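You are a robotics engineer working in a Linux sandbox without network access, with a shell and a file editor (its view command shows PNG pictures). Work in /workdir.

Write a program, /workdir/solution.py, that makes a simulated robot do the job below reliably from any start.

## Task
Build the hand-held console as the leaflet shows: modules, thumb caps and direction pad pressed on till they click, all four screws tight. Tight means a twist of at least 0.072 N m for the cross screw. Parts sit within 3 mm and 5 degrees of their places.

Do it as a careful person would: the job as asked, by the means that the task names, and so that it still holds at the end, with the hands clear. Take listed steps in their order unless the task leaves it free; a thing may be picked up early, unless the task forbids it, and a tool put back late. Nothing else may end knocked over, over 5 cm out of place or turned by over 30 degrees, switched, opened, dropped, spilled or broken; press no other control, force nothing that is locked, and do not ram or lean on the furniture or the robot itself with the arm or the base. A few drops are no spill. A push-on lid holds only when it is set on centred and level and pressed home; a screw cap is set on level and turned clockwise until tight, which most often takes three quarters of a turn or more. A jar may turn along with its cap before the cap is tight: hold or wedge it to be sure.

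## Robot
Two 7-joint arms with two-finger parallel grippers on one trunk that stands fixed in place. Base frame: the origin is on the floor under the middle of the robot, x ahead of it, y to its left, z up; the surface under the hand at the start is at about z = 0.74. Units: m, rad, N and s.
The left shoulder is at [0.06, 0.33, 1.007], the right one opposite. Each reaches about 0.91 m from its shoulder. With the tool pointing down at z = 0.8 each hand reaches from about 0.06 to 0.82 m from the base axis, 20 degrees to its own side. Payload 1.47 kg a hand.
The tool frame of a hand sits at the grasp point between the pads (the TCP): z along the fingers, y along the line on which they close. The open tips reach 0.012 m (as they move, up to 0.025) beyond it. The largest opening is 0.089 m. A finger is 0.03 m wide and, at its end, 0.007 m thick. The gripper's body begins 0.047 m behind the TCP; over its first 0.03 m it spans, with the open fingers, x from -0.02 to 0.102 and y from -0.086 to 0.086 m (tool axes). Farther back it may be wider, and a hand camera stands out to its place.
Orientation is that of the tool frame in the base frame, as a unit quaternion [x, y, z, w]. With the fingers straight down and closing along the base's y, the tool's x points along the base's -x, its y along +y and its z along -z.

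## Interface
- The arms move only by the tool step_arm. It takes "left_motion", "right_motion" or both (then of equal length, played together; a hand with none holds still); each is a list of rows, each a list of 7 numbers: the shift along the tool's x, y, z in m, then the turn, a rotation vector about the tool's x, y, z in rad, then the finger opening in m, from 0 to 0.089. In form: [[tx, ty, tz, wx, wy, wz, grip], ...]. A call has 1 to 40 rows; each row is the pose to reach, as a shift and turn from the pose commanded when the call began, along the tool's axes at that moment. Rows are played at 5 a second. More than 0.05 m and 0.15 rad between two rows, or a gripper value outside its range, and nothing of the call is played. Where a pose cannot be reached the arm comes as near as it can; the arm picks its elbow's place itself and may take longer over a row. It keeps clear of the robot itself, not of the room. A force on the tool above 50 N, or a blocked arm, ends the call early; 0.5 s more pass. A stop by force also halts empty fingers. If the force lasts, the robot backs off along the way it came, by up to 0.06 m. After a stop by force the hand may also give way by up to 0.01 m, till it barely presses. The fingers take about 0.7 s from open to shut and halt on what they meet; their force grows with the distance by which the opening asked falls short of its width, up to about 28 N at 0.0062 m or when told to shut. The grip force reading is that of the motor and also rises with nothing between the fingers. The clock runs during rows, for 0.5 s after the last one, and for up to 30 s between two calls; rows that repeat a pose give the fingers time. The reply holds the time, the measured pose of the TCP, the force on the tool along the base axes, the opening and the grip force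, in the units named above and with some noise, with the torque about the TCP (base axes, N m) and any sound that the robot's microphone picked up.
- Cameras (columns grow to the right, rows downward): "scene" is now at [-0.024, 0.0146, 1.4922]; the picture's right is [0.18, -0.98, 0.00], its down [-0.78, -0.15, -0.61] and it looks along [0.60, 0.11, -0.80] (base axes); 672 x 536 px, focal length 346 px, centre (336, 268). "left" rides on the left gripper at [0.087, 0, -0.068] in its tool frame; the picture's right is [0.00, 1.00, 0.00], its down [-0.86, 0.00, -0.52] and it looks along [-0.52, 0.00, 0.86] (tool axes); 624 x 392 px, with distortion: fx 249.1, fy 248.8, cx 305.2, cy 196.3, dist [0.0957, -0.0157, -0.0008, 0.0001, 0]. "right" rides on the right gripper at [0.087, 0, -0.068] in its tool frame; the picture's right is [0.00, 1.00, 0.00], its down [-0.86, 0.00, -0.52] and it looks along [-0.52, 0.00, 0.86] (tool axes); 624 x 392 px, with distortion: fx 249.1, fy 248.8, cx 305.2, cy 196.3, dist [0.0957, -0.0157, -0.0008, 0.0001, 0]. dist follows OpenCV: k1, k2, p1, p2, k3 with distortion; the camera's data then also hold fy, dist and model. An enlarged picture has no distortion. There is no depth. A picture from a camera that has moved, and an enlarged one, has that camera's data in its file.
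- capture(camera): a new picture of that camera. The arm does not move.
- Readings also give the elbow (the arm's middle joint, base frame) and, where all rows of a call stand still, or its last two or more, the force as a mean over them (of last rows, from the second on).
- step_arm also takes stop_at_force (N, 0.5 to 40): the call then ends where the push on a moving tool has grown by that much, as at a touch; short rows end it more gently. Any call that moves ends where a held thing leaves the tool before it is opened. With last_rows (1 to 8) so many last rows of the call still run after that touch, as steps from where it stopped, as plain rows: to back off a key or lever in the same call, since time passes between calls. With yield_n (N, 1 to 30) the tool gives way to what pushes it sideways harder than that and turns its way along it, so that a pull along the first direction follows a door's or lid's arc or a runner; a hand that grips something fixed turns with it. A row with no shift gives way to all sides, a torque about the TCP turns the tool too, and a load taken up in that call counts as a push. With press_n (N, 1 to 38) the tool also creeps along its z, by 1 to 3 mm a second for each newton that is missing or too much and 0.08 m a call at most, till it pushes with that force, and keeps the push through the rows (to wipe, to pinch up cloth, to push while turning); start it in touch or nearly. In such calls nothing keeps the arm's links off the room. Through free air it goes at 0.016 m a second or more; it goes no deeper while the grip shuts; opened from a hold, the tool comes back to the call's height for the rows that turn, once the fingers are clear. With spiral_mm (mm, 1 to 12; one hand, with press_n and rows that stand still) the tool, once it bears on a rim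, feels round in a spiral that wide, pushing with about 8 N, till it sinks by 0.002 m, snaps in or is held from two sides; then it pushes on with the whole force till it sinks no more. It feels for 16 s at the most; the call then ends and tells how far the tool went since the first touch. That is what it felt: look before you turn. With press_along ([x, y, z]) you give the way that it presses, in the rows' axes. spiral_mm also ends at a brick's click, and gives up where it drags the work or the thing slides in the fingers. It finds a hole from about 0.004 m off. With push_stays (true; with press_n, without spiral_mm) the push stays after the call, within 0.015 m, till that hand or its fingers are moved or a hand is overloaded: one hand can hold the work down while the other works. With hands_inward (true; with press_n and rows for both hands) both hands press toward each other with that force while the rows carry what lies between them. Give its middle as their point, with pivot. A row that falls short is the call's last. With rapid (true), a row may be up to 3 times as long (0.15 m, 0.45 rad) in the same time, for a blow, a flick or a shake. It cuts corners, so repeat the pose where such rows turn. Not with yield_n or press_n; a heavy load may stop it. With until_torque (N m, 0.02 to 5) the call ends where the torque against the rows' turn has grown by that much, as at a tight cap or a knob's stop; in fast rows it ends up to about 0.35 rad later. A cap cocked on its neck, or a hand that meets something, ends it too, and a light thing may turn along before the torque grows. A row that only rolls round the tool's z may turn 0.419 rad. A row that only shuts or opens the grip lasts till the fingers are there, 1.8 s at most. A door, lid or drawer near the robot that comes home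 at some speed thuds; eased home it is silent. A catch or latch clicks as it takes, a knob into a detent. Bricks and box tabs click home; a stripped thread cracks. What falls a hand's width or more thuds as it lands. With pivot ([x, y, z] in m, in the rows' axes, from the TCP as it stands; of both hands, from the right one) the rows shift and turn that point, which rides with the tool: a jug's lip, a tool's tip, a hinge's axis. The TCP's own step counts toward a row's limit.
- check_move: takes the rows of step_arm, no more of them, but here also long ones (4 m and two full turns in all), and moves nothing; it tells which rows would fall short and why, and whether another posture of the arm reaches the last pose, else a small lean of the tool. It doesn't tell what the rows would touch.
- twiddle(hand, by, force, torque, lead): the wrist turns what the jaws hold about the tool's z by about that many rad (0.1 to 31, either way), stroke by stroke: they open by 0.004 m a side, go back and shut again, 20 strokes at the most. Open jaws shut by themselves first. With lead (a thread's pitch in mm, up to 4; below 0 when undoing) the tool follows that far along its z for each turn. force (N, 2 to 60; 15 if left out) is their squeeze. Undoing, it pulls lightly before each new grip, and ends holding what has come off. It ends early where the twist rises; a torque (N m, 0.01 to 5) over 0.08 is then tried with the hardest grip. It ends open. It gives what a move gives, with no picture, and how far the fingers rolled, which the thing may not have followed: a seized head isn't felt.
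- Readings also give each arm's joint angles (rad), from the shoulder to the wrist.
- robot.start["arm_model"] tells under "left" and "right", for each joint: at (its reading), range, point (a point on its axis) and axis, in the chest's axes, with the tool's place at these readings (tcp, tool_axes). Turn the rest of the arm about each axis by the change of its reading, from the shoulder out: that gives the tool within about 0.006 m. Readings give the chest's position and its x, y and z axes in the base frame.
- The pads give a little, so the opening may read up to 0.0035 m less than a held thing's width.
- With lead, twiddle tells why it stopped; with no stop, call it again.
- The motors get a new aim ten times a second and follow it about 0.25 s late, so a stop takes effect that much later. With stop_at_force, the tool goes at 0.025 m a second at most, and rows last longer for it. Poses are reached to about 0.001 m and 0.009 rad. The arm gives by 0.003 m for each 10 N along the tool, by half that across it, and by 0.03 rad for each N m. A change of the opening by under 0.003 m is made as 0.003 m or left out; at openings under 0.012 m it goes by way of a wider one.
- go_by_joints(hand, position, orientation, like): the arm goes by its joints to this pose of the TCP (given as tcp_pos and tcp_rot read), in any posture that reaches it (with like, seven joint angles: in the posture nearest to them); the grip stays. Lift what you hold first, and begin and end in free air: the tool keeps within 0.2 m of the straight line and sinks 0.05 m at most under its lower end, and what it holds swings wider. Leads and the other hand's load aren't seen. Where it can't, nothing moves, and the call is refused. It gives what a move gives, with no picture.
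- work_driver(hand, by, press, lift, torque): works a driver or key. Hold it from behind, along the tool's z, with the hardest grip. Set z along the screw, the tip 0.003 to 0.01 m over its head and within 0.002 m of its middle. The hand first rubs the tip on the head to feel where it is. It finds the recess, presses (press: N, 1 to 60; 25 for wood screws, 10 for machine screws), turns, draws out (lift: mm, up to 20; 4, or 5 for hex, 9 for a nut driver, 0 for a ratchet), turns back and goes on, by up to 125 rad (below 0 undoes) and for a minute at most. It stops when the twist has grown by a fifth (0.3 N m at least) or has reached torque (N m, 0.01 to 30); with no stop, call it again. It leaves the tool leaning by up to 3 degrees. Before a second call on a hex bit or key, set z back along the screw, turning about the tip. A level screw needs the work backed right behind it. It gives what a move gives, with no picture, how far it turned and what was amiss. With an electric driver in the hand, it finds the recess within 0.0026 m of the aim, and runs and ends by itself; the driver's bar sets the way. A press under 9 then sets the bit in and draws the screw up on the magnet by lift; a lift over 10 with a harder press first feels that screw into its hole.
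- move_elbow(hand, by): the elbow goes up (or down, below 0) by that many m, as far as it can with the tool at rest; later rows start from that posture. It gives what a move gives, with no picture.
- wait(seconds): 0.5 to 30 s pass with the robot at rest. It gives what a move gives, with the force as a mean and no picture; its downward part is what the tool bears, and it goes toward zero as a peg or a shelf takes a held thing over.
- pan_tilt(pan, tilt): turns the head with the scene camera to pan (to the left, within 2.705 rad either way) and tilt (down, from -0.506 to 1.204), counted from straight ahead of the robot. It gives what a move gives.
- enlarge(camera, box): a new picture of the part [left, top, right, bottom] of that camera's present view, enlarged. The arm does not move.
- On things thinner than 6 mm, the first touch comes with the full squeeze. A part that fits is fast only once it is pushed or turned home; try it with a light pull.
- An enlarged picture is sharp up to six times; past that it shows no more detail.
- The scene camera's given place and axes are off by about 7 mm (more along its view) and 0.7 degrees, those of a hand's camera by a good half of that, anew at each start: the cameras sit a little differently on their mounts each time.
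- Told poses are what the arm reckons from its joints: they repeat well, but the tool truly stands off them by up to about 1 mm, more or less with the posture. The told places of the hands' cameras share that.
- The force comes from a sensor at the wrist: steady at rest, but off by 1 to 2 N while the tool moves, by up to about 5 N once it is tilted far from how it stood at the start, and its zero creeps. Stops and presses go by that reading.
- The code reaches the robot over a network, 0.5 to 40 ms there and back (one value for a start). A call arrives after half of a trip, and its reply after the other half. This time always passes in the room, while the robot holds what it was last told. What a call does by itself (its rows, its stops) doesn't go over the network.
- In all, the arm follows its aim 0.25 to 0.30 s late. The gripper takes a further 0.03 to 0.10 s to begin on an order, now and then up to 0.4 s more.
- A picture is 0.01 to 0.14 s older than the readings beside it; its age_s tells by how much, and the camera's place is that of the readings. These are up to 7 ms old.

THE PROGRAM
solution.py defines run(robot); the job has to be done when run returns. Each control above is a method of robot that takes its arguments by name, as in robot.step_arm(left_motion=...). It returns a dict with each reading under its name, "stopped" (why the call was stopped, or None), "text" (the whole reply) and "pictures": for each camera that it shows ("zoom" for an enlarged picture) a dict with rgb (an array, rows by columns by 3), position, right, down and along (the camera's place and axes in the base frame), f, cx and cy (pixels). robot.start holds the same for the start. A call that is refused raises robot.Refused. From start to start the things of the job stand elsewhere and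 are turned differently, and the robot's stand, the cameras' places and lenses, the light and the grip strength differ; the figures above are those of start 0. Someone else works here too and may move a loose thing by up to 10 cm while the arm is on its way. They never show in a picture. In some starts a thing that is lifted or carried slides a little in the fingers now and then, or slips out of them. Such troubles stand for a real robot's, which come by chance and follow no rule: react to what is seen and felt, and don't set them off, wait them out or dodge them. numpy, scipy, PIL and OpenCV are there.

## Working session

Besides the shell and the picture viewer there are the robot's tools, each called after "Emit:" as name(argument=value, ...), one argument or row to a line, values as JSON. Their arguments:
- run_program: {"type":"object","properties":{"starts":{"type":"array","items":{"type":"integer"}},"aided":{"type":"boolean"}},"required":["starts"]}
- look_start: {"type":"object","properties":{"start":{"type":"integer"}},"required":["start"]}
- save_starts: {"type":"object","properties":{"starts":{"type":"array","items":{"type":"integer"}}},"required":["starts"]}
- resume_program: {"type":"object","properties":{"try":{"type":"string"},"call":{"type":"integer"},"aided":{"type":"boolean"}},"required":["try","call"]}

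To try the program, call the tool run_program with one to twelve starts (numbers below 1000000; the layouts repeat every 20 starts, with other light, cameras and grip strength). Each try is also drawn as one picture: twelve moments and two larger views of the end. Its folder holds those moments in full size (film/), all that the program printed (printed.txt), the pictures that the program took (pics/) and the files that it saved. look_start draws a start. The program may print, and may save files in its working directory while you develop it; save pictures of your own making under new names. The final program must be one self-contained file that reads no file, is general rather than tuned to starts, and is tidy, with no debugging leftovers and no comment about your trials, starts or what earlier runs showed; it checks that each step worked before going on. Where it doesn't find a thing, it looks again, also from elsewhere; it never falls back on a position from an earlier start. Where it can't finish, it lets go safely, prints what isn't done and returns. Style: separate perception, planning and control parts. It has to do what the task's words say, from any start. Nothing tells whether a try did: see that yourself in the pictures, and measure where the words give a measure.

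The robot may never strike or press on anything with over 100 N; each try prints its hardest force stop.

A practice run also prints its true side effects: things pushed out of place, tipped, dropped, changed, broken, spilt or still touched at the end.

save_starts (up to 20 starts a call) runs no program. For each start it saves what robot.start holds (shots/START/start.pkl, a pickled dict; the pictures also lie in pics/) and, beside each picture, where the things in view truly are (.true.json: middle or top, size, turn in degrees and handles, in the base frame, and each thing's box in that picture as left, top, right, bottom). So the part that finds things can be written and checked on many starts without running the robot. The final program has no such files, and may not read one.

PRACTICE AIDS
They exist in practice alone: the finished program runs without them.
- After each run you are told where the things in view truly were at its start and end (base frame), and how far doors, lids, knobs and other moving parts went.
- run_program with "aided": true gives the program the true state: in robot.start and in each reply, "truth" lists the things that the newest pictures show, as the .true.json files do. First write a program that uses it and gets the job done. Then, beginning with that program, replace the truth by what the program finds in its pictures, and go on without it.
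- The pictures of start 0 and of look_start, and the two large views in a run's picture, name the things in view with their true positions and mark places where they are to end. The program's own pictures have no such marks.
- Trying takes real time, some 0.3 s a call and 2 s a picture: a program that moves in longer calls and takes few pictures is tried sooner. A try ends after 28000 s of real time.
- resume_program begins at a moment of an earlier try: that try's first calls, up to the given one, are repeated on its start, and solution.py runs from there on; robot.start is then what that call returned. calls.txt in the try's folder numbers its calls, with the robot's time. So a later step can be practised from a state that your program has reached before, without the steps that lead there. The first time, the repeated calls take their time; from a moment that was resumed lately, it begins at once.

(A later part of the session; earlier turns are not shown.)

```bash
cd /workdir && sed -n 200,435p src/d_survey.py; cat dev/fake.py; cat dev/sub.py
```

```text
    spread = [rise, 2 * doubt, 2 * doubt, min(swing, 0.2), leaning, 1e-4]
    result = max((fit(shape.body, pose @ shift(x * MM, y * MM) @ shape.own, views, spread, reaches, blockers)
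                  for x, y in ((0, 0), (0.5, 0), (-0.5, 0), (0, 0.5), (0, -0.5))), key=lambda r: r.quality)
    if leaning > 0.05 or tilt_of(pose) > TILTED:
        result.pose = result.pose @ inverse(shape.own)
    else:
        middle, axis = result.pose[:3, 3], result.pose[:3, 2]
        result.pose = flat(middle[0], middle[1], middle[2] - shape.own[2, 3], np.arctan2(axis[1], axis[0]))
    result.quality /= STEEL_CLARITY if shape is LYING_SCREW else 1
    return result


def track(shape, pose, views, doubt, blockers=(), rises=(0.0,)):
    """Fits a level part whose place is known to within `doubt` and whose turn is about known."""
    step = max(0.4 * MM, doubt / 12)
    swing = 0 if shape.period == 0 else min(0.3, doubt / shape.radius)
    yaws = yaw_of(pose) + np.linspace(-swing, swing, 2 * int(swing * shape.radius / (2 * step)) + 1)
    found = [entry for rise in rises
             for entry in search(shape, views, pose[:2, 3] - doubt, pose[:2, 3] + doubt, pose[2, 3] + rise,
                                 step, yaws, 2)]
    starts = [pose] + [start for _, start in sorted(found, key=lambda entry: -entry[0])[:3]]
    fits = [settle_fit(shape, start, views, 2 * step, blockers=blockers) for start in starts]
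    return max(fits, key=lambda result: result.quality)


def best_turn(shape, pose, views, wide, doubt):
    """The best fit among the turns at which the part looks nearly the same, with its rating.

    Colours are judged in the `wide` views, which also show the bench.
    """
    fits = [settle_fit(shape, turned, views, reach, leaning_of(shape))
            for turned in look_alikes(shape, pose) for reach in {doubt, max(doubt, 1.3 * MM)}]
    return max(((rate(shape, result, wide), result) for result in fits), key=lambda entry: entry[0])


def held_fit(shape, hold, tool, views):
    """Fits a part that is held about as `hold` says; it may have slid or swung between the pads.

    A screw is too small to show how far off it is, so it is taken to lie as deep in the fingers as before.
    A module shows that by its width, and has to be known best.
    """
    def best_of(held, moves, depth, lean, reach):
        spread = [0.002, 0.002, depth, lean, lean, 1e-4 if shape.period == 0 else 0.05]
        reaches = [r * MM for r in (4, 2.5, 1.5, 0.8, 0.5, 0.3) if r <= reach]
        return max((fit(shape, tool @ move @ held, views, spread, reaches) for move in moves), key=lambda r: r.quality)
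    shape, own = shape.body, shape.own
    large = shape in (BACK, BOARD, SCREEN, FRONT)
    enough, gain, depth, reach = (0.85, 0.02, 3 * MM, 4) if large else (0.72, 0.08, 1.5 * MM, 2.5)
    pads = shift(z=0.02)
    nudges = [shift(x * MM, y * MM) for x, y in ((0, 0), (1.2, 0), (-1.2, 0), (0, 0.8), (0, -0.8))]
    swings = [turn_y(pitch) for pitch in (0, 0.1, -0.1)]
    swings += [turn(angle) for turn in (turn_x, turn_y) for angle in (0.045, -0.045) if large]
    slides = [shift(x * MM, 0, z * MM) @ pads @ swing @ inverse(pads)
              for x in (0, 3, -3, 6, -6) for z in (0, 3) for swing in swings]
    held = hold @ own
    best = best_of(held, nudges, 0.4 * MM, 0.03, 2.5)
    while best.quality < enough:
        result = best_of(held, slides, depth, 0.06, reach)
        if result.quality < best.quality + gain:
            break
        best, held = result, inverse(tool) @ result.pose
    sight = unit(best.pose[:3, 3] - views[0].eye)
    if shape in (AMPLIFIER, PROCESSOR):
        farther = [shift(*distance * MM * sight @ tool[:3, :3]) for distance in (0, 2.5, 5)]
        result = best_of(inverse(tool) @ best.pose, farther, 2 * MM, 0.03, 1.5)
        best = result if result.quality > best.quality - 0.025 else best
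    if shape is SCREW:
        best.pose[:3, 3] -= sight * (tool[:3, 2] @ (best.pose - tool @ hold @ own)[:3, 3]) / (tool[:3, 2] @ sight)
    best.pose = best.pose @ inverse(own)
    return best


def seated_fit(shape, seat, views, blockers, slack):
    """Fits a part that ought to be in its seat, or up to `slack` over it; a screw may stand a little askew there."""
    leaning, swing = 0.08 if shape is SCREW else 0.03, 1e-4 if shape.period == 0 else 0.05
    starts = ([shift(z=z) for z in np.arange(0, slack, 1.5 * MM)]
              + [shift(x * MM, y * MM) for x, y in ((1.5, 0), (-1.5, 0), (0, 1.5), (0, -1.5))])
    spread, reaches = [0.003, 0.003, 0.001, leaning, leaning, swing], np.array([2, 1.2, 0.7, 0.4]) * MM
    return max((fit(shape, seat @ start, views, spread, reaches, blockers) for start in starts),
               key=lambda result: result.quality)


def tip_contrast(pose, views):
    """How much darker the screwdriver's black tip looks than the steel behind it, from -1 to 1."""
    contrasts = []
    for view in views:
        facing = spun(pose, view.eye - pose[:3, 3])
        pixels = view.project(apply(facing, np.array([[(2.8 * np.cos(a), 2.8 * np.sin(a), z) for a in (-0.7, 0, 0.7)]
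                                                      for z in (-93, -90.5, -85, -81)]) * MM))[0]
        if view.inside(pixels).all():
            black, steel = view.sample(pixels).max(axis=2).reshape(2, -1).mean(axis=1)
            contrasts.append((steel - black) / (steel + black))
    return float(np.mean(contrasts)) if contrasts else 0.0


def blade_fit(pose, views, doubt, swinging):
    """Fits the screwdriver by its blade, seen from behind. It is either shifted, or swung about its handle."""
    pivot = shift(z=0.07)
    play = doubt + 1.5 * MM
    spread = [play, play, 0.3 * MM] + [play / 0.17 if swinging else 0.002] * 2 + [1e-4]
    starts = [pose @ (pivot @ turn_y(-x / 0.17) @ turn_x(y / 0.17) @ inverse(pivot) if swinging else shift(x, y))
              for x in np.arange(-doubt, doubt + 1e-6, 1.5 * MM) for y in (0, -2.5 * MM, 2.5 * MM)]
    fits = [fit(BLADE, start, views, spread, np.array([1.5, 1, 0.6, 0.4]) * MM) for start in starts]
    tip = shift(z=DRIVER_TIP)
    return max(fits, key=lambda result: result.quality + 2 * tip_contrast(result.pose, views)
               - 20 * np.linalg.norm((result.pose @ tip - pose @ tip)[:3, 3]))


def bounds(shape, pose, margin):
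    """The corners of a box round the part."""
    signs = np.array(list(itertools.product((-0.5, 0.5), (-0.5, 0.5), (0, 1))))
    return apply(pose, signs * (shape.size + [2 * margin, 2 * margin, 0]))


def square_round(pose, reach):
    return pose[:3, 3] + reach * np.array([(1, 1, 0), (1, -1, 0), (-1, 1, 0), (-1, -1, 0)])


class Clutter:
    """What lies round a part, from close pictures: sharp edges and colours that are not its own."""

    def __init__(self, views, shape, pose, height):
        reach = shape.radius + 0.03
        self.plan = plan = Plan(views, pose[:2, 3] - reach, pose[:2, 3] + reach, height + 0.004, 0.5 * MM)
        detail = np.linalg.norm(plan.image - cv2.GaussianBlur(plan.image, (0, 0), 1.5), axis=2)
        colours = plan.image / np.median([bench_colour(view) for view in views], axis=0)
        seen = cv2.erode(plan.valid.astype(np.uint8), disc(9)) > 0
        busy = (detail > max(5.0, 4.5 * np.median(detail[seen]))) | (colours.max(axis=2) > 1.3 * colours.min(axis=2))
        busy &= seen & ~plan.covered_by(shape, pose, 2.5 * MM)
        self.busy = cv2.morphologyEx(busy.astype(np.uint8), cv2.MORPH_CLOSE, disc(9))

    def share(self, points):
        return float(self.busy[self.plan.cells(points)].mean())


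class Found:
    """A loose part where it was seen, with what lies round it."""

    def __init__(self, shape, pose, clutter=None):
        self.shape, self.pose, self.clutter = shape, pose, clutter


class Survey:
    """The bench from above: where it is bare, where the leaflet stands and where parts may lie."""

    def __init__(self, views, height, low=BENCH_LOW, high=BENCH_HIGH, step=1.2 * MM):
        self.views, self.height = views, height
        self.plan = plan = Plan(views, low, high, height + 0.004, step)
        xx, yy, _ = plan.tensor()
        edge = np.sqrt(xx + yy)
        colours = plan.image / np.median([bench_colour(view) for view in views], axis=0)
        odd = (colours.max(axis=2) > 1.2 * colours.min(axis=2)) | (colours[..., 1] < 0.66)
        busy = (edge > max(3.2, 5 * np.median(edge[plan.valid]))) | odd | ~plan.valid
        busy = cv2.morphologyEx(busy.astype(np.uint8), cv2.MORPH_CLOSE, disc(0.009 / step))
        _, labels, stats, _ = cv2.connectedComponentsWithStats(1 - busy, connectivity=4)
        self.bare = labels == 1 + np.argmax(stats[1:, cv2.CC_STAT_AREA]) if len(stats) > 1 else labels < 0
        self.colours = colours
        self.spare = self.room()

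    def leaflet(self):
        found = search(LEAFLET, self.views, (0.68, -0.25), (0.96, 0.4), self.height, 2 * MM,
                       np.radians(np.arange(-4, 4.1, 0.5)), 1)
        return found[0][1] if found and found[0][0] > 0.25 else None

    def front_edge(self):
        middle = np.abs(self.plan.points[:, 0, 1]) < 0.2
        return float(self.plan.points[0, np.argmax(self.bare[middle].mean(axis=0) > 0.5), 0])

    def covered_by(self, shape, pose, margin):
        return self.plan.covered_by(shape, pose, margin)

    def apartness(self, shape, pose):
        """The share of bare bench in a band round the part."""
        band = self.covered_by(shape, pose, 11 * MM) & ~self.covered_by(shape, pose, 6 * MM)
        return float(self.bare[band].mean()) if band.any() else 0.0

    def room(self, without=(), with_parts=(), margin=6 * MM):
        """For each cell the distance to the nearest thing, leaving some parts out and adding others."""
        bare = self.bare.copy()
        for shape, pose in without:
            bare |= self.covered_by(shape, pose, margin)
        for shape, pose in with_parts:
            bare &= ~self.covered_by(shape, pose, 0)
        return cv2.distanceTransform(bare.astype(np.uint8), cv2.DIST_L2, 5) * self.plan.step

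    def newcomers(self, shape, room):
        """Places where something of about the part's size lies on what an earlier map shows as bare bench."""
        fresh = (~self.bare & self.plan.valid & (room > 4 * MM)).astype(np.uint8)
        _, _, stats, middles = cv2.connectedComponentsWithStats(cv2.morphologyEx(fresh, cv2.MORPH_OPEN, disc(5)))
        misfit = np.abs(np.log(stats[1:, cv2.CC_STAT_AREA] * self.plan.step ** 2 / np.prod(shape.size[:2])))
        return [flat(*(self.plan.low + self.plan.step * middles[1 + k]), self.height, 0)
                for k in np.argsort(misfit) if misfit[k] < 1.8]

    def windows(self, shape, allowed):
        """Boxes in which the part's middle may lie."""
        step = self.plan.step
        narrow = shape.size[:2].min()
        filled = cv2.erode((~self.bare & self.plan.valid).astype(np.uint8), disc(0.55 * narrow / step)) > 0
        tint = (tinted(self.colours, shape.tint) & ~self.bare).astype(np.float32)
        around = int(2 * shape.radius * (1 if shape in BANDS else 0.5) / step) | 1
        share = cv2.blur(tint, (around, around))
        likely = filled & allowed & (share > (0.02 if shape in BANDS else 0.12))
        if shape is SCREEN:
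            likely &= ~enclosed(tinted(self.colours, FRONT.tint))
        if shape is LYING_DRIVER:
            likely = allowed & (cv2.morphologyEx(tint, cv2.MORPH_OPEN, disc(0.013 / step)) > 0)
        _, _, stats, _ = cv2.connectedComponentsWithStats(likely.astype(np.uint8))
        boxes = [(self.plan.low + step * (s[:2] - 5), self.plan.low + step * (s[:2] + s[2:4] + 5)) for s in stats[1:]]
        return [b for b in boxes if np.prod(b[1] - b[0]) < max(0.012, 12 * shape.size[0] * shape.size[1])]

    def specks(self, allowed):
        """Small grey spots full of edges, as a screw is, the likeliest first."""
        step = self.plan.step
        coloured = (self.colours.max(axis=2) > 1.25 * self.colours.min(axis=2)) & self.plan.valid
        dark = cv2.blur(self.colours[..., 1], (7, 7)) < 0.74
        grey = cv2.dilate((coloured | dark).astype(np.uint8), disc(0.009 / step)) == 0
        return [(mark, flat(*point[:2], self.height, 0)) for mark, point in spots(self.plan, allowed & grey, 8)]

    def candidates(self, shape, allowed):
        """Poses at which the part seems to lie, each with its rating, the best first."""
        if shape is LYING_SCREW:
            return self.specks(allowed)
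        step = float(np.clip(shape.radius / 45, 0.8 * MM, 2.5 * MM))
        rated = []
        for low, high in self.windows(shape, allowed):
            views = [view for view in self.views if view.inside(view.project(
                np.array([(x, y, self.height)
                          for x in np.linspace(low[0], high[0], 3) + [-shape.radius, 0, shape.radius]
                          for y in np.linspace(low[1], high[1], 3) + [-shape.radius, 0, shape.radius]]))[0]).any()]
            if views:
                rated += recognise(shape, views, low, high, self.height + shape.rests, step)
        kept = []
        for rating, result in sorted(rated, key=lambda entry: -entry[0]):
            if rating > 0.25 and all(apart(result.pose, pose) > 0.4 * shape.size[:2].min() for _, pose in kept):
                kept.append((rating * min(1.0, 0.55 + 0.6 * self.apartness(shape, result.pose)), result.pose))
        return sorted(kept, key=lambda entry: -entry[0])
exec(open('/workdir/dev/load.py').read())
class R:
    def __init__(s,k): s.start=pickle.load(open(f'/workdir/shots/{k}/start.pkl','rb'))
def shop_for(k):
    s=Workshop(R(k)); L=[t for t in truth(k) if 'leaf' in t['name'] or 'instruction' in t['name']]
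    return s,L
def sub(p,a,b):
    p='/workdir/'+(p if '/' in p else __import__('glob').glob('/workdir/src/'+p+'*')[0][9:])
    s=open(p).read(); assert s.count(a)==1,(p,a,s.count(a)); open(p,'w').write(s.replace(a,b))
def between(p,a,b,new):
    p='/workdir/'+(p if '/' in p else __import__('glob').glob('/workdir/src/'+p+'*')[0][9:])
    s=open(p).read(); assert s.count(a)==1,(p,a,s.count(a)); i=s.index(a); j=s.index(b,i+1) if b else len(s); open(p,'w').write(s[:i]+new+s[j:])
```

```bash
cd /workdir && sed -n 1,200p src/d_survey.py; cat /tmp/r2.py
```

```text
# ======================================================================== perception: finding things

BENCH_LOW, BENCH_HIGH = (0.18, -0.56), (0.98, 0.74)
STEEL_CLARITY = 0.7
LEVEL, TILTED, ASKEW = 0.01, 0.06, 0.25
STEEL_BACKED = (SPEAKER, BATTERY, SCREW)
BANDS = {BATTERY: -26 * MM, LYING_DRIVER: 12 * MM}


def tinted(colours, tint):
    """Which colours, given as shares of the bench's colour, go with a part's tint."""
    red, green, blue = np.moveaxis(colours, -1, 0)
    brightest, dimmest = colours.max(axis=-1), colours.min(axis=-1)
    grey = brightest < 1.22 * dimmest
    return {
        "pale": grey & (blue < 0.985 * green) & (green > 0.8),
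        "green": (green > 1.18 * red) & (green > 1.08 * blue),
        "teal": (green > 1.18 * red) & (blue > 1.18 * red) & (green > 0.9 * blue),
        "blue": (blue > 1.2 * red) & (blue > 1.12 * green),
        "red": (red > 1.3 * green) & (green < 1.16 * blue),
        "orange": (red > 1.2 * green) & (green > 1.08 * blue),
        "yellow": (red > 1.25 * blue) & (green > 1.2 * blue) & (red < 1.25 * green),
        "dark": (brightest < 1.3 * dimmest) & (green < 0.86),
        "metal": grey,
    }[tint]


def tint_share(shape, pose, views, bench_colours):
    """The share of the part's top, or of its coloured band, that shows the colour expected of it."""
    steps = np.linspace(-0.42, 0.42, 9)
    spots = np.array([(x, y, 0) for x in steps for y in steps]) * shape.size
    if shape in BANDS:
        spots[:, 0] = BANDS[shape] + 0.005 * spots[:, 0] / shape.size[0]
    x, y, hx, hy, _, top, is_round = shape.solids.T
    away = np.abs(spots[:, None, :2] - np.c_[x, y])
    over = np.where(is_round > 0, np.linalg.norm(away, axis=2) < 0.9 * hx, (away < np.c_[hx, hy]).all(axis=2))
    spots[:, 2] = (over * top).max(axis=1)
    shares, tint = [], "metal" if shape in STEEL_BACKED and pose[2, 2] < 0.2 else shape.tint
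    for view, bench in zip(views, bench_colours):
        pixels = view.project(apply(pose, spots[over.any(axis=1)]))[0]
        pixels = pixels[view.inside(pixels) & ~view.masked(pixels)]
        if len(pixels):
            shares.append(tinted(view.sample(pixels[:, None])[:, 0] / bench, tint))
    return float(np.concatenate(shares).mean()) if shares else 0.0


def enclosed(mask):
    """The mask with its holes filled."""
    outlines, _ = cv2.findContours(mask.astype(np.uint8), cv2.RETR_EXTERNAL, cv2.CHAIN_APPROX_SIMPLE)
    return cv2.drawContours(np.zeros(mask.shape, np.uint8), outlines, -1, 1, cv2.FILLED) > 0


def bench_colour(view):
    """The commonest colour among the plain, nearly grey parts of a picture."""
    pixels = view.image[::6, ::6].reshape(-1, 3)
    grey = pixels[(pixels.max(axis=1) < 1.25 * pixels.min(axis=1)) & (pixels[:, 1] > 0.75 * np.median(pixels[:, 1]))]
    return np.median(grey if len(grey) else pixels, axis=0)


def steel_look(pose, views):
    """How well a lying screw at this pose shows a head with facets, and a shank that stands out from the bench."""
    plan = Plan(views, pose[:2, 3] - 0.018, pose[:2, 3] + 0.018, pose[2, 3] + 4 * MM, 0.2 * MM)
    x, y, _ = apply(inverse(pose), plan.points[plan.valid]).T / MM
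    grey = plan.image[plan.valid].mean(axis=1)
    head, shank = grey[(np.abs(x) < 1.4) & (np.abs(y) < 3.5)], grey[(np.abs(x + 5.5) < 2.5) & (np.abs(y) < 2)]
    if not (head.size and shank.size):
        return 0.0
    bench = np.median(grey)
    return float(min(1.0, head.std() / (0.11 * bench)) * min(1.0, np.abs(shank - bench).mean() / (0.09 * bench)))


def rate(shape, result, views):
    """How much a fit looks like the part, from 0 to 1."""
    colour = tint_share(shape, result.pose, views, [bench_colour(view) for view in views])
    look = steel_look(result.pose, views) if shape is LYING_SCREW else 1.0
    return result.quality * look * float(np.clip(0.3 + colour / 0.5, 0, 1))


def convincing(shape, rating):
    return rating > (0.65 if shape.body is SCREW else 0.55)


def yaws_for(shape, step):
    if shape.period == 0:
        return np.zeros(1)
    return np.linspace(0, shape.period, int(np.ceil(shape.period * shape.radius / (1.5 * step))), endpoint=False)


def leaning_of(shape):
    """How far from level the part may have been laid out."""
    return ASKEW if shape is BOARD else LEVEL


def near_level(shape, pose):
    return tilt_of(pose) < (0.4 if shape is BOARD else TILTED)


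def recognise(shape, views, low, high, bases, step):
    """Fits of the part with its middle between two corners, each with its rating, the best first."""
    if shape is LYING_SCREW:
        rated = [entry for base in bases for entry in recognise_screw(views, low, high, base)]
    else:
        tilts = [np.eye(4)] + [shift(z=-0.004) @ turn_x(side * 0.28) for side in (-1, 1) if shape is BOARD]
        places = [entry for base in bases
                  for entry in search(shape, views, low, high, base, step, yaws_for(shape, step))]
        fits = [settle_fit(shape, place @ tilt, views, 2 * step, leaning_of(shape))
                for _, place in sorted(places, key=lambda entry: -entry[0])[:12] for tilt in tilts]
        rated = [(rate(shape, result, views), result) for result in fits]
    return sorted(rated, key=lambda entry: -entry[0])


def spots(plan, allowed, count):
    """Places of a screw's size that are full of detail and plain all round, each with a mark, the best first."""
    detail = np.linalg.norm(plan.image - cv2.GaussianBlur(plan.image, (0, 0), 0.5 * MM / plan.step + 1.1), axis=2)
    busy = np.clip((detail - 3 * np.median(detail[plan.valid])) / 6, 0, 1)
    inner, smooth = (cv2.GaussianBlur(busy, (0, 0), spread * MM / plan.step) for spread in (2.5, 1.5))
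    radius = 10 * MM / plan.step + 1.7
    ring = [np.roll(smooth, np.round(radius * np.array([np.sin(a), np.cos(a)])).astype(int), (0, 1))
            for a in np.arange(20) * np.pi / 10]
    in_sight = cv2.distanceTransform(np.pad(plan.valid, 1).astype(np.uint8), cv2.DIST_L2, 3)[1:-1, 1:-1] > radius + 1
    mark = (inner - 0.6 * np.sort(ring, axis=0)[-2] - np.mean(ring, axis=0)) * allowed * in_sight
    peaks = (mark == cv2.dilate(mark, np.ones((int(0.012 / plan.step),) * 2, np.uint8))) & (mark > 0.1)
    return [(float(mark[peaks][k]), plan.points[peaks][k]) for k in np.argsort(-mark[peaks])[:count]]


def recognise_screw(views, low, high, base):
    """Rated fits of a screw. Steel has the bench's colour, so it is first picked out as a small busy spot."""
    plan = Plan(views, low - 0.014, high + 0.014, base + 4 * MM, 0.3 * MM)
    rated = []
    for mark, point in spots(plan, True, 2) if plan.valid.any() else []:
        starts = search(LYING_SCREW, views, point[:2] - 4.5 * MM, point[:2] + 4.5 * MM, base, 0.2 * MM,
                        np.arange(48) * np.pi / 24, 4)
        fits = [settle_fit(LYING_SCREW, start, views, 0.5 * MM) for _, start in starts]
        rated += [(rate(LYING_SCREW, result, views) * min(1.0, mark / 0.35) ** 2, result) for result in fits]
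    return rated


def alike(shape, a, b):
    """Whether two poses of a part are much the same."""
    turn = a[:3, 2] @ b[:3, 2] if shape.period == 0 else (np.trace(a[:3, :3].T @ b[:3, :3]) - 1) / 2
    return turn > 0.94 and np.linalg.norm(apply(a, shape.middle) - apply(b, shape.middle)) < 0.35 * shape.radius


def look_alikes(shape, pose):
    """The turns about its own z at which the part's outline is nearly the same."""
    count = 1 if shape.period < 6 else 4 if shape is PROCESSOR else 2
    return [pose @ turn_z(2 * np.pi * k / count) for k in range(count)]


def recognise_tumbled(shape, looks, low, high, layers, admits, blockers):
    """Rated fits, the best first, of a part that may lie any way up in a pose that the scene `admits`.

    Its lowest point is in one of the layers, each a floor and a height over it.
    """
    def ranked(starts):
        fits = [settle_fit(shape, start, views, 0.75 * step, ASKEW, blockers) for start in starts]
        return [(rate(shape, result, views) * min(1.0, 2 * result.weakest / (result.quality + 1e-6)), result)
                for result in fits if admits(shape, result.pose, 2 * MM)]

    def best_first(rated):
        return sorted(rated, key=lambda entry: -entry[0] * np.sqrt(entry[1].support))
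    views, small = sum(looks, []), shape.radius < 0.04
    step = shape.radius / (14 if small else 30)
    rated = []
    for floor, height in layers:
        places = Plan(views, low, high, floor + height / 3, step)
        if shape not in STEEL_BACKED and shape not in BANDS:
            tint = tinted(places.image / np.median([bench_colour(view) for view in views], axis=0), shape.tint)
            places.valid &= cv2.blur(tint.astype(np.float32), (int(shape.radius / step),) * 2) > 0.15
        if not places.valid.any():
            continue
        starts = []
        for pose in search_tumbled(shape, looks, places, floor, height, np.pi if small else 0.55):
            if len(starts) == 24:
                break
            if not any(alike(shape, pose, start) for start in starts) and admits(shape, pose, 3 * step):
                starts.append(pose)
        rated += ranked(starts)
    sides = [np.eye(4)] + [shift(*shape.middle) @ turn_x(np.pi) @ shift(*-shape.middle)] * small
    rated += ranked(twin for _, result in best_first(rated)[:3] for side in sides
                    for twin in look_alikes(shape, result.pose @ side))
    rocks = [shift(*shape.middle) @ turn(angle) @ shift(*-shape.middle)
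             for turn in (turn_x, turn_y) for angle in (-0.2, 0.2)]
    rated += ranked(result.pose @ rock for _, result in best_first(rated)[:2 * small] for rock in rocks)
    return best_first(rated)


def settle_fit(shape, pose, views, doubt, leaning=LEVEL, blockers=()):
    """Fits a part that lies about `doubt` from the given pose."""
    rise = 0.006 if leaning > 0.05 else 0.0012
    swing = 1e-4 if shape.period == 0 else 2 * doubt / shape.radius
    spread = [2 * doubt, 2 * doubt, rise, leaning, leaning, swing]
    pixel = min(np.linalg.norm(view.eye - pose[:3, 3]) / view.focal for view in views)
    last = max(0.4 * MM, 1.5 * pixel)
    reaches = np.geomspace(max(doubt, last) * (2 if leaning > 0.05 else 1), last, 6 if leaning > 0.05 else 4)
    if not isinstance(shape, Lying):
        return fit(shape, pose, views, spread, reaches, blockers)
    spread = [rise, 2 * doubt, 2 * doubt, min(swing, 0.2), leaning, 1e-4]
exec(open('/workdir/dev/fake.py').read())
s,_=shop_for(7); P=s.planner
s.console.pose=flat(.607,.172,.74,-1.47); s.console.fitted=[(BACK,np.eye(4))]
for shape,t in ((PROCESSOR,np.pi),(AMPLIFIER,np.pi-.42),(BATTERY,np.pi),(SPEAKER,np.pi),(CAP,np.pi),(PAD,np.pi)):
    pose=turn_z(.5)@turn_x(t); pose=shift(.45,-.1,.74-apply(pose,shape.hull)[:,2].min())@pose
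    t0=time.time(); G=P.odd_grips(shape,pose); print(shape.name,len(G),time.time()-t0)
    for g in G[:6]:
        tool=pose@g.tool; laid=g.rest@g.tool
        lean=lambda T: np.arctan2(T[2,0],-T[2,2])
        print('  cost %.2f w%.0f lean %.2f -> %.2f tilt %.0f  part over floor %.1f body %.1f'%(g.cost,g.width*1e3,lean(tool),lean(laid),np.degrees(tilt_of(g.rest)),apply(g.rest,shape.hull)[:,2].min()*1e3,apply(laid,BODY)[:,2].min()*1e3),'tips in part',apply(g.tool,(0,0,finger_reach(g.width)))*1e3, 'up',g.rest[2,:3],'pick body %.0f'%((apply(tool,BODY)[:,2].min()-.74)*1e3))
```

```bash
cd /workdir && grep -n "class Shape" -A75 src/b_models.py | head -120; grep -n "^PROCESSOR\|^AMPLIFIER" -A10 src/b_models.py; cat runs/082_start167/printed.txt | head -60; ls runs/082_start167/pics | tail -150 | head -150 | tr '\n' ' '
```

```text
76:class Shape:
77-    """The visible edges and the solid blocks of a part, with what helps to recognise it.
78-
79-    `body` is the shape that is fitted in free space, and `own` its pose in this one's frame.
80-    """
81-
82-    def __init__(self, name, size, edges, solids, period=2 * np.pi, tint=None, rests=(0,), hides_edges=True):
83-        edges = np.array(edges, float)
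84-        self.name = name
85-        self.size = np.array(size) * MM
86-        self.radius = float(np.hypot(*self.size[:2]) / 2)
87-        self.points = edges[:, :3] * MM
88-        self.normals = np.c_[edges[:, 3:5], np.zeros(len(edges))]
89-        self.tangents = np.cross(UP, self.normals)
90-        self.seen = edges[:, 5]
91-        self.weights = edges[:, 6]
92-        self.solids = np.array(solids, float) * ([MM] * 6 + [1])
93-        self.walls = walls_of(self.solids, max(1.5 * MM, self.radius / 15))
94-        self.hull = self.walls[ConvexHull(self.walls).vertices]
95-        self.middle = (self.walls.min(axis=0) + self.walls.max(axis=0)) / 2
96-        self.shields = self.solids if hides_edges else []
97-        self.period = period
98-        self.tint = tint
99-        self.rests = np.array(rests) * MM
100-        self.body, self.own = self, np.eye(4)
101-
102-    def edges(self, pose, eye):
103-        """Edge points and their directions in the base frame, and which of them face the eye."""
104-        points = apply(pose, self.points)
105-        sight = unit(eye - points) @ pose[:3, :3]
106-        visible = np.select([self.seen == ALWAYS, self.seen == LOW, self.seen == BENEATH],
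107-                            [True, sight[:, 2] < 0.55, sight[:, 2] < -0.7],
108-                            np.sum(sight * self.normals, axis=1) * self.seen > 0.2)
109-        return points, self.tangents @ pose[:3, :3].T, visible
110-
111-
112-class Turned(Shape):
113-    """A round thing about its own z. Its flanks, given as heights and radii, show as outlines from any side."""
114-
115-    def __init__(self, name, size, rims, flanks, spacing, solids, period=0, tint=None):
116-        super().__init__(name, size, rims, solids, period, tint)
117-        self.flanks = np.array([(z, r0 + (z - z0) * (r1 - r0) / (z1 - z0), (r1 - r0) / (z1 - z0))
118-                                for flank in flanks for (z0, r0), (z1, r1) in zip(flank, flank[1:])
119-                                for z in np.arange(z0 + min(spacing, z1 - z0) / 2, z1, spacing)]) * [MM, MM, 1]
120-        self.weights = np.r_[self.weights, np.ones(2 * len(self.flanks))]
121-
122-    def edges(self, pose, eye):
123-        points, tangents, visible = super().edges(pose, eye)
124-        x, y, z = apply(inverse(pose), eye)
125-        heights, radii, slopes = np.tile(self.flanks, (2, 1)).T
126-        grazing = (radii + slopes * (z - heights)) / max(np.hypot(x, y), 1e-6)
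127-        angles = np.arctan2(y, x) + np.repeat((-1, 1), len(self.flanks)) * np.arccos(np.clip(grazing, -1, 1))
128-        outward = np.c_[np.cos(angles), np.sin(angles), np.zeros(len(angles))]
129-        return (np.r_[points, apply(pose, outward * radii[:, None] + heights[:, None] * UP)],
130-                np.r_[tangents, unit(UP + slopes[:, None] * outward) @ pose[:3, :3].T],
131-                np.r_[visible, np.abs(grazing) < 0.95])
132-
133-
134-SCREW_HOLES = [(sx * 110.65, sy * 45.65) for sx, sy in ((-1, -1), (1, 1), (1, -1), (-1, 1))]
135-CORNERS = [(110.65, -45.65), (110.65, 45.65)]
136-STUDS = [(94, -22), (94, 30), (20, -22), (20, 33)]
137-SCREEN_POSTS = list(itertools.product((-47.5, 47.5), (-26.5, 26.5)))
138-BUTTONS = [(86, -8.4), (86, -23.6), (78.4, -16), (93.6, -16)]
139-
140-BACK = Shape(
141-    "back shell", (240, 110, 39),
142-    outline_rect(0, 0, 240.2, 110.1, 14) + outline_rect(0, 0, 234.1, 104.1, 13.8)
143-    + both_sides(lambda x, y: outline_rect(x, y, 5.2, 5.2, 39.1, weight=2), CORNERS)
144-    + both_sides(lambda x, y: outline_circle(x, y, 6.85, 13), STUDS)
145-    + both_sides(lambda x, y: outline_circle(x, y, 32, 6.6, weight=0.3), [(57.5, -31)])
146-    + outline_rect(0, 7, 64.6, 40, 7, weight=0.3),
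147-    [box(0, 0, 240, 110, 0, 3), box(0, -53.5, 240, 3, 0, 14), box(0, 53.5, 240, 3, 0, 14),
148-     box(-118.5, 0, 3, 110, 0, 14), box(118.5, 0, 3, 110, 0, 14)]
149-    + both_sides(lambda x, y: [box(x, y, 12, 12, 0, 39)], CORNERS)
150-    + both_sides(lambda x, y: [cylinder(x, y, 7, 0, 13)], STUDS + [(64, 4)]),
151-    tint="pale")
200:PROCESSOR = Shape(
201-    "processor module", (40, 40, 15),
202-    outline_rect(0, 0, 40, 40, 7.6) + outline_rect(0, -17.6, 10.1, 3.15, 7.7, weight=2)
203-    + outline_rect(0, 0, 40, 40, 6, LOW)
204-    + [point for fin in np.linspace(-9.475, 9.475, 6) for x in (fin - 0.525, fin + 0.525)
205-       for point in outline_line((x, -10), (x, 10), 14.6, weight=0.3)],
206-    [box(0, 0, 40, 40, 6, 7.6), box(0, 0, 20, 20, 7.6, 14.6), box(0, -17, 35, 0.9, 0, 6), box(0, 17, 35, 0.9, 0, 6)],
207-    tint="blue")
208-
209:AMPLIFIER = Shape(
210-    "amplifier module", (24, 34, 15),
211-    outline_rect(0, 0, 24, 34, 7.6) + outline_rect(0, -14.6, 10.1, 3.15, 7.7, weight=2)
212-    + outline_rect(0, 0, 24, 34, 6, LOW)
213-    + both_sides(lambda x, y: outline_circle(x, y, 6.9, 14.4), [(4.4, 3)]),
214-    [box(0, 0, 24, 34, 6, 7.6), box(0, -14, 19, 0.9, 0, 6), box(0, 14, 19, 0.9, 0, 6)]
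215-    + both_sides(lambda x, y: [cylinder(x, y, 6.9, 7.6, 14.4)], [(4.4, 3)]),
216-    tint="red")
217-
218-CAP = Turned(
219-    "thumb cap", (19, 19, 15),
setback: the processor module slipped out of the fingers
setback: the fingers met something beside the processor module
setback: the fingers did not close on the processor module
setback: the processor module is no longer where it was
setback: the fingers did not close on the processor module
setback: the processor module slipped out of the fingers
setback: no hand can bring the processor module to its place
setback: the fingers did not close on the processor module
setback: the fingers did not close on the processor module
setback: the fingers did not close on the processor module
setback: the fingers met something beside the processor module
setback: the fingers met something beside the processor module
Not done: fit the processor module; fit the screen; fit the front shell; fit the screw; fit the screw; fit the screw; fit the screw; tighten a screw; tighten a screw; tighten a screw; tighten a screw; put the screwdriver back; fit the direction pad; fit the thumb cap; fit the thumb cap
839_zoom.json 839_zoom.png 840_zoom.json 840_zoom.png 844_zoom.json 844_zoom.png 845_zoom.json 845_zoom.png 847_zoom.json 847_zoom.png 848_zoom.json 848_zoom.png 851_zoom.json 851_zoom.png 852_zoom.json 852_zoom.png 854_zoom.json 854_zoom.png 855_zoom.json 855_zoom.png 857_zoom.json 857_zoom.png 858_zoom.json 858_zoom.png 863_scene.json 863_scene.png 864_zoom.json 864_zoom.png 865_zoom.json 865_zoom.png 866_zoom.json 866_zoom.png 867_zoom.json 867_zoom.png 868_zoom.json 868_zoom.png 869_zoom.json 869_zoom.png 870_zoom.json 870_zoom.png 871_zoom.json 871_zoom.png 875_zoom.json 875_zoom.png 876_zoom.json 876_zoom.png 878_zoom.json 878_zoom.png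 879_zoom.json 879_zoom.png 881_zoom.json 881_zoom.png 882_zoom.json 882_zoom.png 885_zoom.json 885_zoom.png 886_zoom.json 886_zoom.png 888_zoom.json 888_zoom.png 889_zoom.json 889_zoom.png 891_zoom.json 891_zoom.png 892_zoom.json 892_zoom.png 894_zoom.json 894_zoom.png 895_zoom.json 895_zoom.png 897_zoom.json 897_zoom.png 898_zoom.json 898_zoom.png 900_zoom.json 900_zoom.png 901_zoom.json 901_zoom.png 906_scene.json 906_scene.png 907_zoom.json 907_zoom.png 908_zoom.json 908_zoom.png 909_zoom.json 909_zoom.png 910_zoom.json 910_zoom.png 911_zoom.json 911_zoom.png 912_zoom.json 912_zoom.png 913_zoom.json 913_zoom.png 914_zoom.json 914_zoom.png 920_zoom.json 920_zoom.png 923_zoom.json 923_zoom.png 933_zoom.json 933_zoom.png 943_zoom.json 943_zoom.png 944_zoom.json 944_zoom.png 946_zoom.json 946_zoom.png 947_zoom.json 947_zoom.png 949_zoom.json 949_zoom.png 950_zoom.json 950_zoom.png 952_zoom.json 952_zoom.png 953_zoom.json 953_zoom.png 955_zoom.json 955_zoom.png 956_zoom.json 956_zoom.png 958_zoom.json 958_zoom.png 959_zoom.json 959_zoom.png 965_scene.json 965_scene.png 966_zoom.json 966_zoom.png 967_zoom.json 967_zoom.png 968_zoom.json 968_zoom.png 969_zoom.json 969_zoom.png 970_zoom.json 970_zoom.png 971_zoom.json 971_zoom.png 972_zoom.json 972_zoom.png 973_zoom.json 973_zoom.png 979_zoom.json 979_zoom.png 983_zoom.json 983_zoom.png 993_zoom.json 993_zoom.png 
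```

```bash
cd /workdir && cat dev/harness.py; echo ------; cat dev/m15.py; echo ------; cat dev/m31.py; echo -----; cat dev/m2.py; sed -n 268,315p src/e_planning.py
```

```text
# ---------------- dev harness
import sys, glob, pickle, time, traceback, os, re
np.set_printoptions(precision=2, suppress=True, linewidth=220)
_LOG = open('log.txt', 'w', buffering=1)
_print = print
def print(*a):
    _print(*a, file=_LOG)
    if not str(a[0]).startswith(('short by', 'gauge', 'crown', 'seated', 'tug', 'head at', 'driven', 'twists')): _SAID.append(' '.join(map(str, a)))
_SAID = []
def log(*a): _print(*a, file=_LOG)
def fmt(X): return '(%.1f %.1f %.1f yaw %.1f tilt %.1f)' % (*(X[:3, 3] * 1e3), np.degrees(yaw_of(X)), np.degrees(tilt_of(X)))
SHAPES = {s.name + ('*' if s in (SCREW, DRIVER, BLADE) else ''): s for s in globals().values() if isinstance(s, Shape)}
class Spy:
    def __init__(s, r, n=0): s.r = r; s.n = n; s.start = r.start; s.Refused = r.Refused; s.t = time.time(); s.truth = {}; s.pics = 0
    def __getattr__(s, name):
        f = getattr(s.r, name)
        def call(**k):
            t = time.time()
            try: o = f(**k)
            except s.Refused as e: log('  REFUSED', name, e); s.n += COUNT_REFUSED; raise
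            s.n += 1
            for x in o.get('truth', []) or []: s.truth.setdefault(x['name'], []).append(x)
            if name in ('enlarge', 'capture'):
                for p in o['pictures'].values(): p['n'] = s.n
                return o
            side = k.get('hand') or ('left' if 'left_motion' in k else 'right')
            rows = k.get(side + '_motion'); rest = {a: b for a, b in k.items() if not a.endswith('motion') and a not in ('hand', 'position', 'orientation', 'like')}
            extra = ' | '.join(l for l in o['text'].split('\n') if l.strip() and not re.match(r'(time|left_|right_|chest|head pan|truth|left joints allow|right joints allow)', l))
            R = Rotation.from_quat(o[side + '_tcp_rot']).as_matrix()
            log('  #%d t%.0f r%.1f %s %s' % (s.n, o['time'], time.time() - t, name[:4], side[0]), '%dx%s' % (len(rows), np.array(rows[-1]) * 1e3) if rows else np.array(o[side + '_joint angles']), rest or '',
                'p', np.array(o[side + '_tcp_pos']) * 1e3, 'F', np.array(o[side + '_force']), 'M', np.array(o[side + '_moment']) * 1e3, 'w%.1f g%.0f' % (o[side + '_grip_width'] * 1e3, o[side + '_grasp_force']), extra[:400], 'STOP:' + o['stopped'] if o.get('stopped') else '')
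            return o
        return call
COUNT_REFUSED = 1
_view = View.__init__
def _vinit(s, picture, *a, **k): _view(s, picture, *a, **k); s.n = picture.get('n', 0); s.picture = picture
View.__init__ = _vinit
_FITS = []
_T0 = time.time()
def _show(x): return x.name if isinstance(x, Shape) else x.side if isinstance(x, Hand) else x.shape.name if isinstance(x, (Step, Found)) else fmt(x) if getattr(x, 'shape', 0) == (4, 4) else ('way %.2f %s' % (x.cost, x.hand.side if x.hand else '') + (' w%.0f gcost %.2f %s' % (x.grip.width * 1e3, x.grip.cost, 'odd tilt %.0f rest %.0f' % (np.degrees(np.pi - tilt_of(x.start @ x.grip.tool)), np.degrees(tilt_of(x.grip.rest))) if isinstance(x.grip, OddGrip) else '') if x.grip else '') + (' to ' + fmt(x.goal) if x.goal is not None else '')) if isinstance(x, Way) else ''
def _wrap(C, name):
    f = getattr(C, name)
    def g(s, *a, **k):
        if C is not Planner: log('>', name, *map(_show, a), '[%.0fs]' % (time.time() - _T0))
        r = f(s, *a, **k)
        if C is Planner and getattr(a[1], 'clutter', 0) is not None: log('>', name, _show(r))
        return r
    setattr(C, name, g)
for _C in (Workshop, Lookout, Handler, Fitter, Fastener):
    for _n in [n for n in vars(_C) if n[0] != '_' and n not in ('use', 'snaps', 'clicked', 'photograph_seat', 'holder', 'tip_height', 'persist', 'tasks', 'fitting', 'driver_back', 'work_through', 'hover_over') and not n.startswith('sight') and callable(getattr(_C, n))]: _wrap(_C, _n)
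_wrap(Planner, 'to_seat'); _wrap(Planner, 'to_relay')
_depth = [0]
def _spyfit(name):
    f = globals()[name]
    def g(shape, *a, **k):
        _depth[0] += 1
        try: r = f(shape, *a, **k)
        finally: _depth[0] -= 1
        if _depth[0] == 0:
            views = sum(a[0], []) if name == 'recognise_tumbled' else next(x for x in a if isinstance(x, list) and x and isinstance(x[0], View))
            rating, res = (r[0] if r else (0, None)) if isinstance(r, list) else r if isinstance(r, tuple) else (-1, r)
            if res is not None and len(views[0].covers):
                log('   ', name, shape.name, [v.n for v in views], fmt(res.pose), 'q%.2f s%.0f' % (res.quality, res.support), 'rating %.2f' % rating if rating >= 0 else '',
                    'moved', untwist(inverse(a[1]) @ res.pose @ inverse(a[0])) * 1e3 if name == 'held_fit' else untwist(inverse(a[0]) @ res.pose) * 1e3 if getattr(a[0], 'shape', 0) == (4, 4) else '')
                if len(views[0].covers): _FITS.append((name, [n for n, x in SHAPES.items() if x is shape][0], res.pose, a[0] if getattr(a[0], 'shape', 0) == (4, 4) else None, [(v.n, {k: x for k, x in v.picture.items() if k != 'rgb'}, v.mount, v.covers) for v in views]))
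        return r
    globals()[name] = g
for _n in ('fit', 'settle_fit', 'track', 'best_turn', 'recognise', 'held_fit', 'seated_fit', 'recognise_tumbled'): _spyfit(_n)
_bf = blade_fit
def blade_fit(pose, views, doubt, swinging):
    _depth[0] += 1
    try: r = _bf(pose, views, doubt, swinging)
    finally: _depth[0] -= 1
    log('    blade_fit', [v.n for v in views], 'q%.2f c%.2f' % (r.quality, tip_contrast(r.pose, views)), 'tip moved', apply(inverse(pose) @ r.pose, (0, 0, DRIVER_TIP)) * 1e3 + [0, 0, 103.3])
    _FITS.append(('blade', 'blade*', r.pose, pose, [(v.n, {k: x for k, x in v.picture.items() if k != 'rgb'}, v.mount, v.covers) for v in views]))
    return r
_cm = camera_mount
def camera_mount(s):
    r = _cm(s); log('    mount', untwist(r[0]) * 1e3, fmt(r[1]), np.array(r[2]) * 1e3); return r
_hm = head_mount
def head_mount(l):
    r = _hm(l); log('    head', untwist(r) * 1e3, len(l)); return r
class _P(pickle.Pickler):
    def persistent_id(s, o):
        if isinstance(o, Spy): return ('robot',)
        if isinstance(o, Shape): return ('shape', [n for n, x in SHAPES.items() if x is o][0])
        if isinstance(o, Survey): return ('survey', [v.picture for v in o.views], o.views[0].mount)
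        if isinstance(o, type) and o.__name__ in globals() and globals()[o.__name__] is o and o.__module__ == Workshop.__module__: return ('class', o.__name__)
def checkpoint(shop, tag):
    with open('ck_%s.pkl' % tag, 'wb') as f: _P(f).dump((shop.robot.n, shop))
    log('CHECKPOINT', tag, 'call', shop.robot.n)
def restore(robot, path):
    spy = Spy(robot)
    class U(pickle.Unpickler):
        def persistent_load(s, p):
            return spy if p[0] == 'robot' else SHAPES[p[1]] if p[0] == 'shape' else globals()[p[1]] if p[0] == 'class' else Survey([View(x, *p[2:]) for x in p[1]], BENCH)
    spy.n, shop = U(open(path, 'rb')).load()
    return shop
def resume(robot, path, n=None):
    shop = restore(robot, glob.glob('/workdir/runs/' + path)[0])
    if n: shop.robot.n = n
    if not hasattr(shop, 'handler'):
        shop.handler = Handler(shop.planner, shop.lookout)
        shop.fitter = Fitter(shop.console, shop.planner, shop.lookout, shop.handler)
        shop.fastener = Fastener(shop.hands, shop.console, shop.planner, shop.lookout, shop.handler)
    if not hasattr(shop.lookout, 'landmarks'): shop.lookout.landmarks = []; shop.lookout.room.half_width = 0.225
    for h in shop.hands:
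        if not hasattr(h.arm, 'barred'): a = h.arm; a.barred = []; a.posts = np.array([a.shoulder, a.shoulder * [1, -1, 1], a.shoulder * [-1, 0, 1]])[:, :2]
    if not hasattr(shop.lookout, 'once_free'): shop.lookout.once_free = 0.0; shop.lookout.room.survey = shop.lookout.survey
    if not hasattr(shop.fitter, 'snaps_before'): shop.fitter.snaps_before = {}; shop.fastener.begun = set()
    if not hasattr(shop.fitter, 'tried'): shop.fitter.tried = set()
    if 'left_tcp_pos' in robot.start:
        for h in shop.hands: h.note(robot.start); h.centre, h.moves = h.reading, 1
    return shop
def go(shop, first=0, last=99):
    tasks = shop.tasks(); persist = Workshop.persist
    def logged(s, action, arguments):
        k = next((k for k, t in enumerate(tasks) if t[1] == action and t[2] == arguments), None)
        if k is not None: log('TASK', k, tasks[k][0])
        ok = persist(s, action, arguments)
        if k is not None and ok: checkpoint(s, k)
        return ok
    Workshop.persist = logged
    rest = shop.work_through(tasks[first:last + 1])
    print('FAILED ' + rest[0][0] if rest else 'DONE')
    Workshop.persist = persist
    if last == 99: shop.stand_down()
def run(robot):
    try: main(robot)
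    except Exception: log(traceback.format_exc()); _SAID.append(" < ".join(f.name for f in traceback.extract_tb(sys.exc_info()[2])[::-1] if f.name != "g") + " " + repr(sys.exc_info()[1]))
    pickle.dump(_FITS, open('fits.pkl', 'wb'))
    _print('\n'.join(_SAID)[-1500:])
def dropping(shop, plan, seed, lean=(-0.3, 0.9), over=0.6):
    """dev: lets parts fall on purpose. plan: {part name: number of drops for each step}"""
    rng = np.random.default_rng(seed); count = {}
    offer = Fitter.offer
    def dropper(s, hand, step, seat):
        if count.get(step, 0) >= plan.get(step.shape.name, 0): return offer(s, hand, step, seat)
        count[step] = count.get(step, 0) + 1
        load = hand.load; big = step.shape.radius > 0.04
        for _ in range(200):
            if rng.random() < over: p = apply(s.console.pose, (rng.uniform(-.13, .13), rng.uniform(-.07, .07), 0))
            else:
                p = load.source[:3, 3] + rng.uniform(.1, .9) * (s.console.pose[:3, 3] - load.source[:3, 3])
            tool = hand.pose @ turn_z(rng.uniform(-.5, .5)) @ turn_y(rng.uniform(*lean) * (.15 if big else 1)) @ turn_x(rng.uniform(-.3, .3) * (.3 if big else 1))
            mid = apply(tool @ load.hold, load.shape.middle)
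            tool = shift(p[0] - mid[0], p[1] - mid[1], -0.2) @ tool
            tool = hand.raised(tool)
            if hand.arm.strain(tool) < 2 and hand.room.admits(tool, .089) and p[0] > s.lookout.survey.front_edge() + .085: break
        hand.travel(tool)
        pose = hand.pose @ load.hold; hand.load = None
        log('DROP', step.shape.name, fmt(pose), 'in console', fmt(inverse(s.console.pose) @ pose))
        hand.set_fingers(min(WIDE_OPEN, hand.width + 0.03))
        raise Slip(load.shape, pose)
    Fitter.offer = dropper
    travel = Hand.travel; left = [plan.get('screwdriver', 0)]; seen = set()
    def carrying(hand, target):
        load = hand.load; f = shop.fastener
        phase = (len(f.begun) > 0, )
        if load is not None and load.shape is LYING_DRIVER and load.width < .0295 and count.get(phase, 0) < left[0] and np.linalg.norm(target[:3, 3] - hand.pose[:3, 3]) > .1:
            count[phase] = count.get(phase, 0) + 1
            way = untwist(inverse(hand.pose) @ target)
            for _ in range(50):
                tool = hand.raised(hand.pose @ twist(way * rng.uniform(.1, 1)))
                if hand.arm.strain(tool) < 4 and hand.room.admits(tool, .089): break
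            travel(hand, tool)
            pose = hand.pose @ load.hold; hand.load = None
            log('DROP driver', fmt(pose), 'in console', fmt(inverse(shop.console.pose) @ pose))
            hand.set_fingers(min(WIDE_OPEN, hand.width + 0.03))
            raise Slip(load.shape, pose)
        return travel(hand, target)
    Hand.travel = carrying
    Workshop.TRIES = 4 + max(plan.values())
    find = Lookout.find
    def strict(s, shape):
        try: return find(s, shape)
        except Setback as e:
            if 'to be seen' in str(e): raise RuntimeError(str(e))
            raise
    Lookout.find = strict
------
def main(robot):
    name, k, last, seed, plan = open('/workdir/dev/ck.txt').read().split(None, 4)
    shop = resume(robot, '%s*/ck_%s.pkl' % (name, k))
    dropping(shop, eval(plan), int(seed))
    go(shop, int(k) + 1, int(last))
------
def main(robot):
    shop = resume(robot, '080_start158/ck_6.pkl', 1300)
    for h, a in zip(shop.hands, (2.3, 0)):
        h.camera_place = CAMERA @ shift(z=a * MM); h.parked = False; h.load = None; h.opening = h.width
    shop.lookout.last_seen[SCREEN] = flat(0.49, 0.03, 0.76, 1.2)
    shop.take_stock()
    go(shop, 7, 8)
-----
def main(robot):
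    # resumes at the checkpoint named in dev/ck.txt: "RUN K LAST"
    name, k, last = open('/workdir/dev/ck.txt').read().split()
    Workshop.TRIES = 3
    go(resume(robot, '%s*/ck_%s.pkl' % (name, k)), int(k) + 1, int(last))
    places = np.stack(np.meshgrid(np.arange(0.28, 0.68, 0.008), np.arange(-0.3, 0.45, 0.008)), axis=-1).reshape(-1, 2)
    radius = min(size[1] / 2, 0.014)
    xs, ys = (np.linspace(radius - s / 2, s / 2 - radius, int(s / 0.012) + 1) for s in size[:2])
    spots = np.array([(x, y, 0) for x in xs for y in ys])
    for yaw in yaws:
        spare = room[survey.plan.cells(places[:, None] + apply(turn_z(yaw), spots)[:, :2])].min(axis=1) - radius
        yield yaw, places[spare > margin], spare[spare > margin]


def relay_places(survey, shape, pose, shoulders):
    """Free places for a part that both hands reach, the best first."""
    room = survey.room(without=[(shape, pose)])
    found = []
    for yaw, places, spare in free_places(survey, room, shape.size, 0.012, np.radians(np.arange(0, 180, 30))):
        reach = np.linalg.norm(places[:, None] - np.array(shoulders)[:, :2], axis=2)
        cost = (10 * np.clip(np.maximum(reach - 0.58, 0.36 - reach), 0, None).sum(axis=1)
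                + 30 * np.clip(0.045 - spare, 0, None) + 0.5 * np.linalg.norm(places - pose[:2, 3], axis=1)
                + 20 * np.clip(survey.front_edge() + 0.06 + shape.radius / 2 - places[:, 0], 0, None))
        if len(places):
            found += [(cost.min(), flat(*places[np.argmin(cost)], survey.height, yaw + turn)) for turn in (0, np.pi)]
    return sorted(found, key=lambda entry: entry[0])


def work_spot(survey, seen_at, shoulders):
    """Where the back shell is best built on: within reach of the nearer hand for sure, and of both if possible."""
    room = survey.room(without=[(BACK, seen_at)])
    near, far = sorted(shoulders, key=lambda shoulder: np.linalg.norm(shoulder - seen_at[:3, 3]))
    best = np.inf, seen_at
    here = [(yaw_of(seen_at), seen_at[None, :2, 3], np.array([0.03]))]
    options = free_places(survey, room, BACK.size, 0.012, yaw_of(seen_at) + np.radians(np.arange(-90, 90, 10)))
    for moved, (yaw, places, spare) in enumerate(itertools.chain(here, options)):
        if not len(places):
            continue
        corners, ends = (places[:, None] + apply(turn_z(yaw), points)[:, :2]
                         for points in (corners_of(BACK)[::2], [(-0.086, 0, 0), (0.086, 0, 0)]))
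        first, second = np.linalg.norm(corners - near[:2], axis=2), np.linalg.norm(ends - far[:2], axis=2)
        cost = (40 * np.clip(np.maximum(first - 0.68, 0.29 - first), 0, None).max(axis=1)
                + np.clip(15 * np.maximum(second - 0.65, 0.33 - second).max(axis=1), 0, 0.9) + 0.5 * second.max(axis=1)
                + 20 * np.clip(survey.front_edge() + 0.05 - corners[..., 0].min(axis=1), 0, None)
                + 30 * np.clip(0.032 - spare, 0, None) + 0.05 * abs(wrap(yaw - yaw_of(seen_at))) + 0.1 * bool(moved))
        if cost.min() < best[0]:
            best = cost.min(), flat(*places[np.argmin(cost)], seen_at[2, 3], yaw)
    return best[1]


# ======================================================================== planning: the steps of the leaflet

QUARTER = np.pi / 2
```

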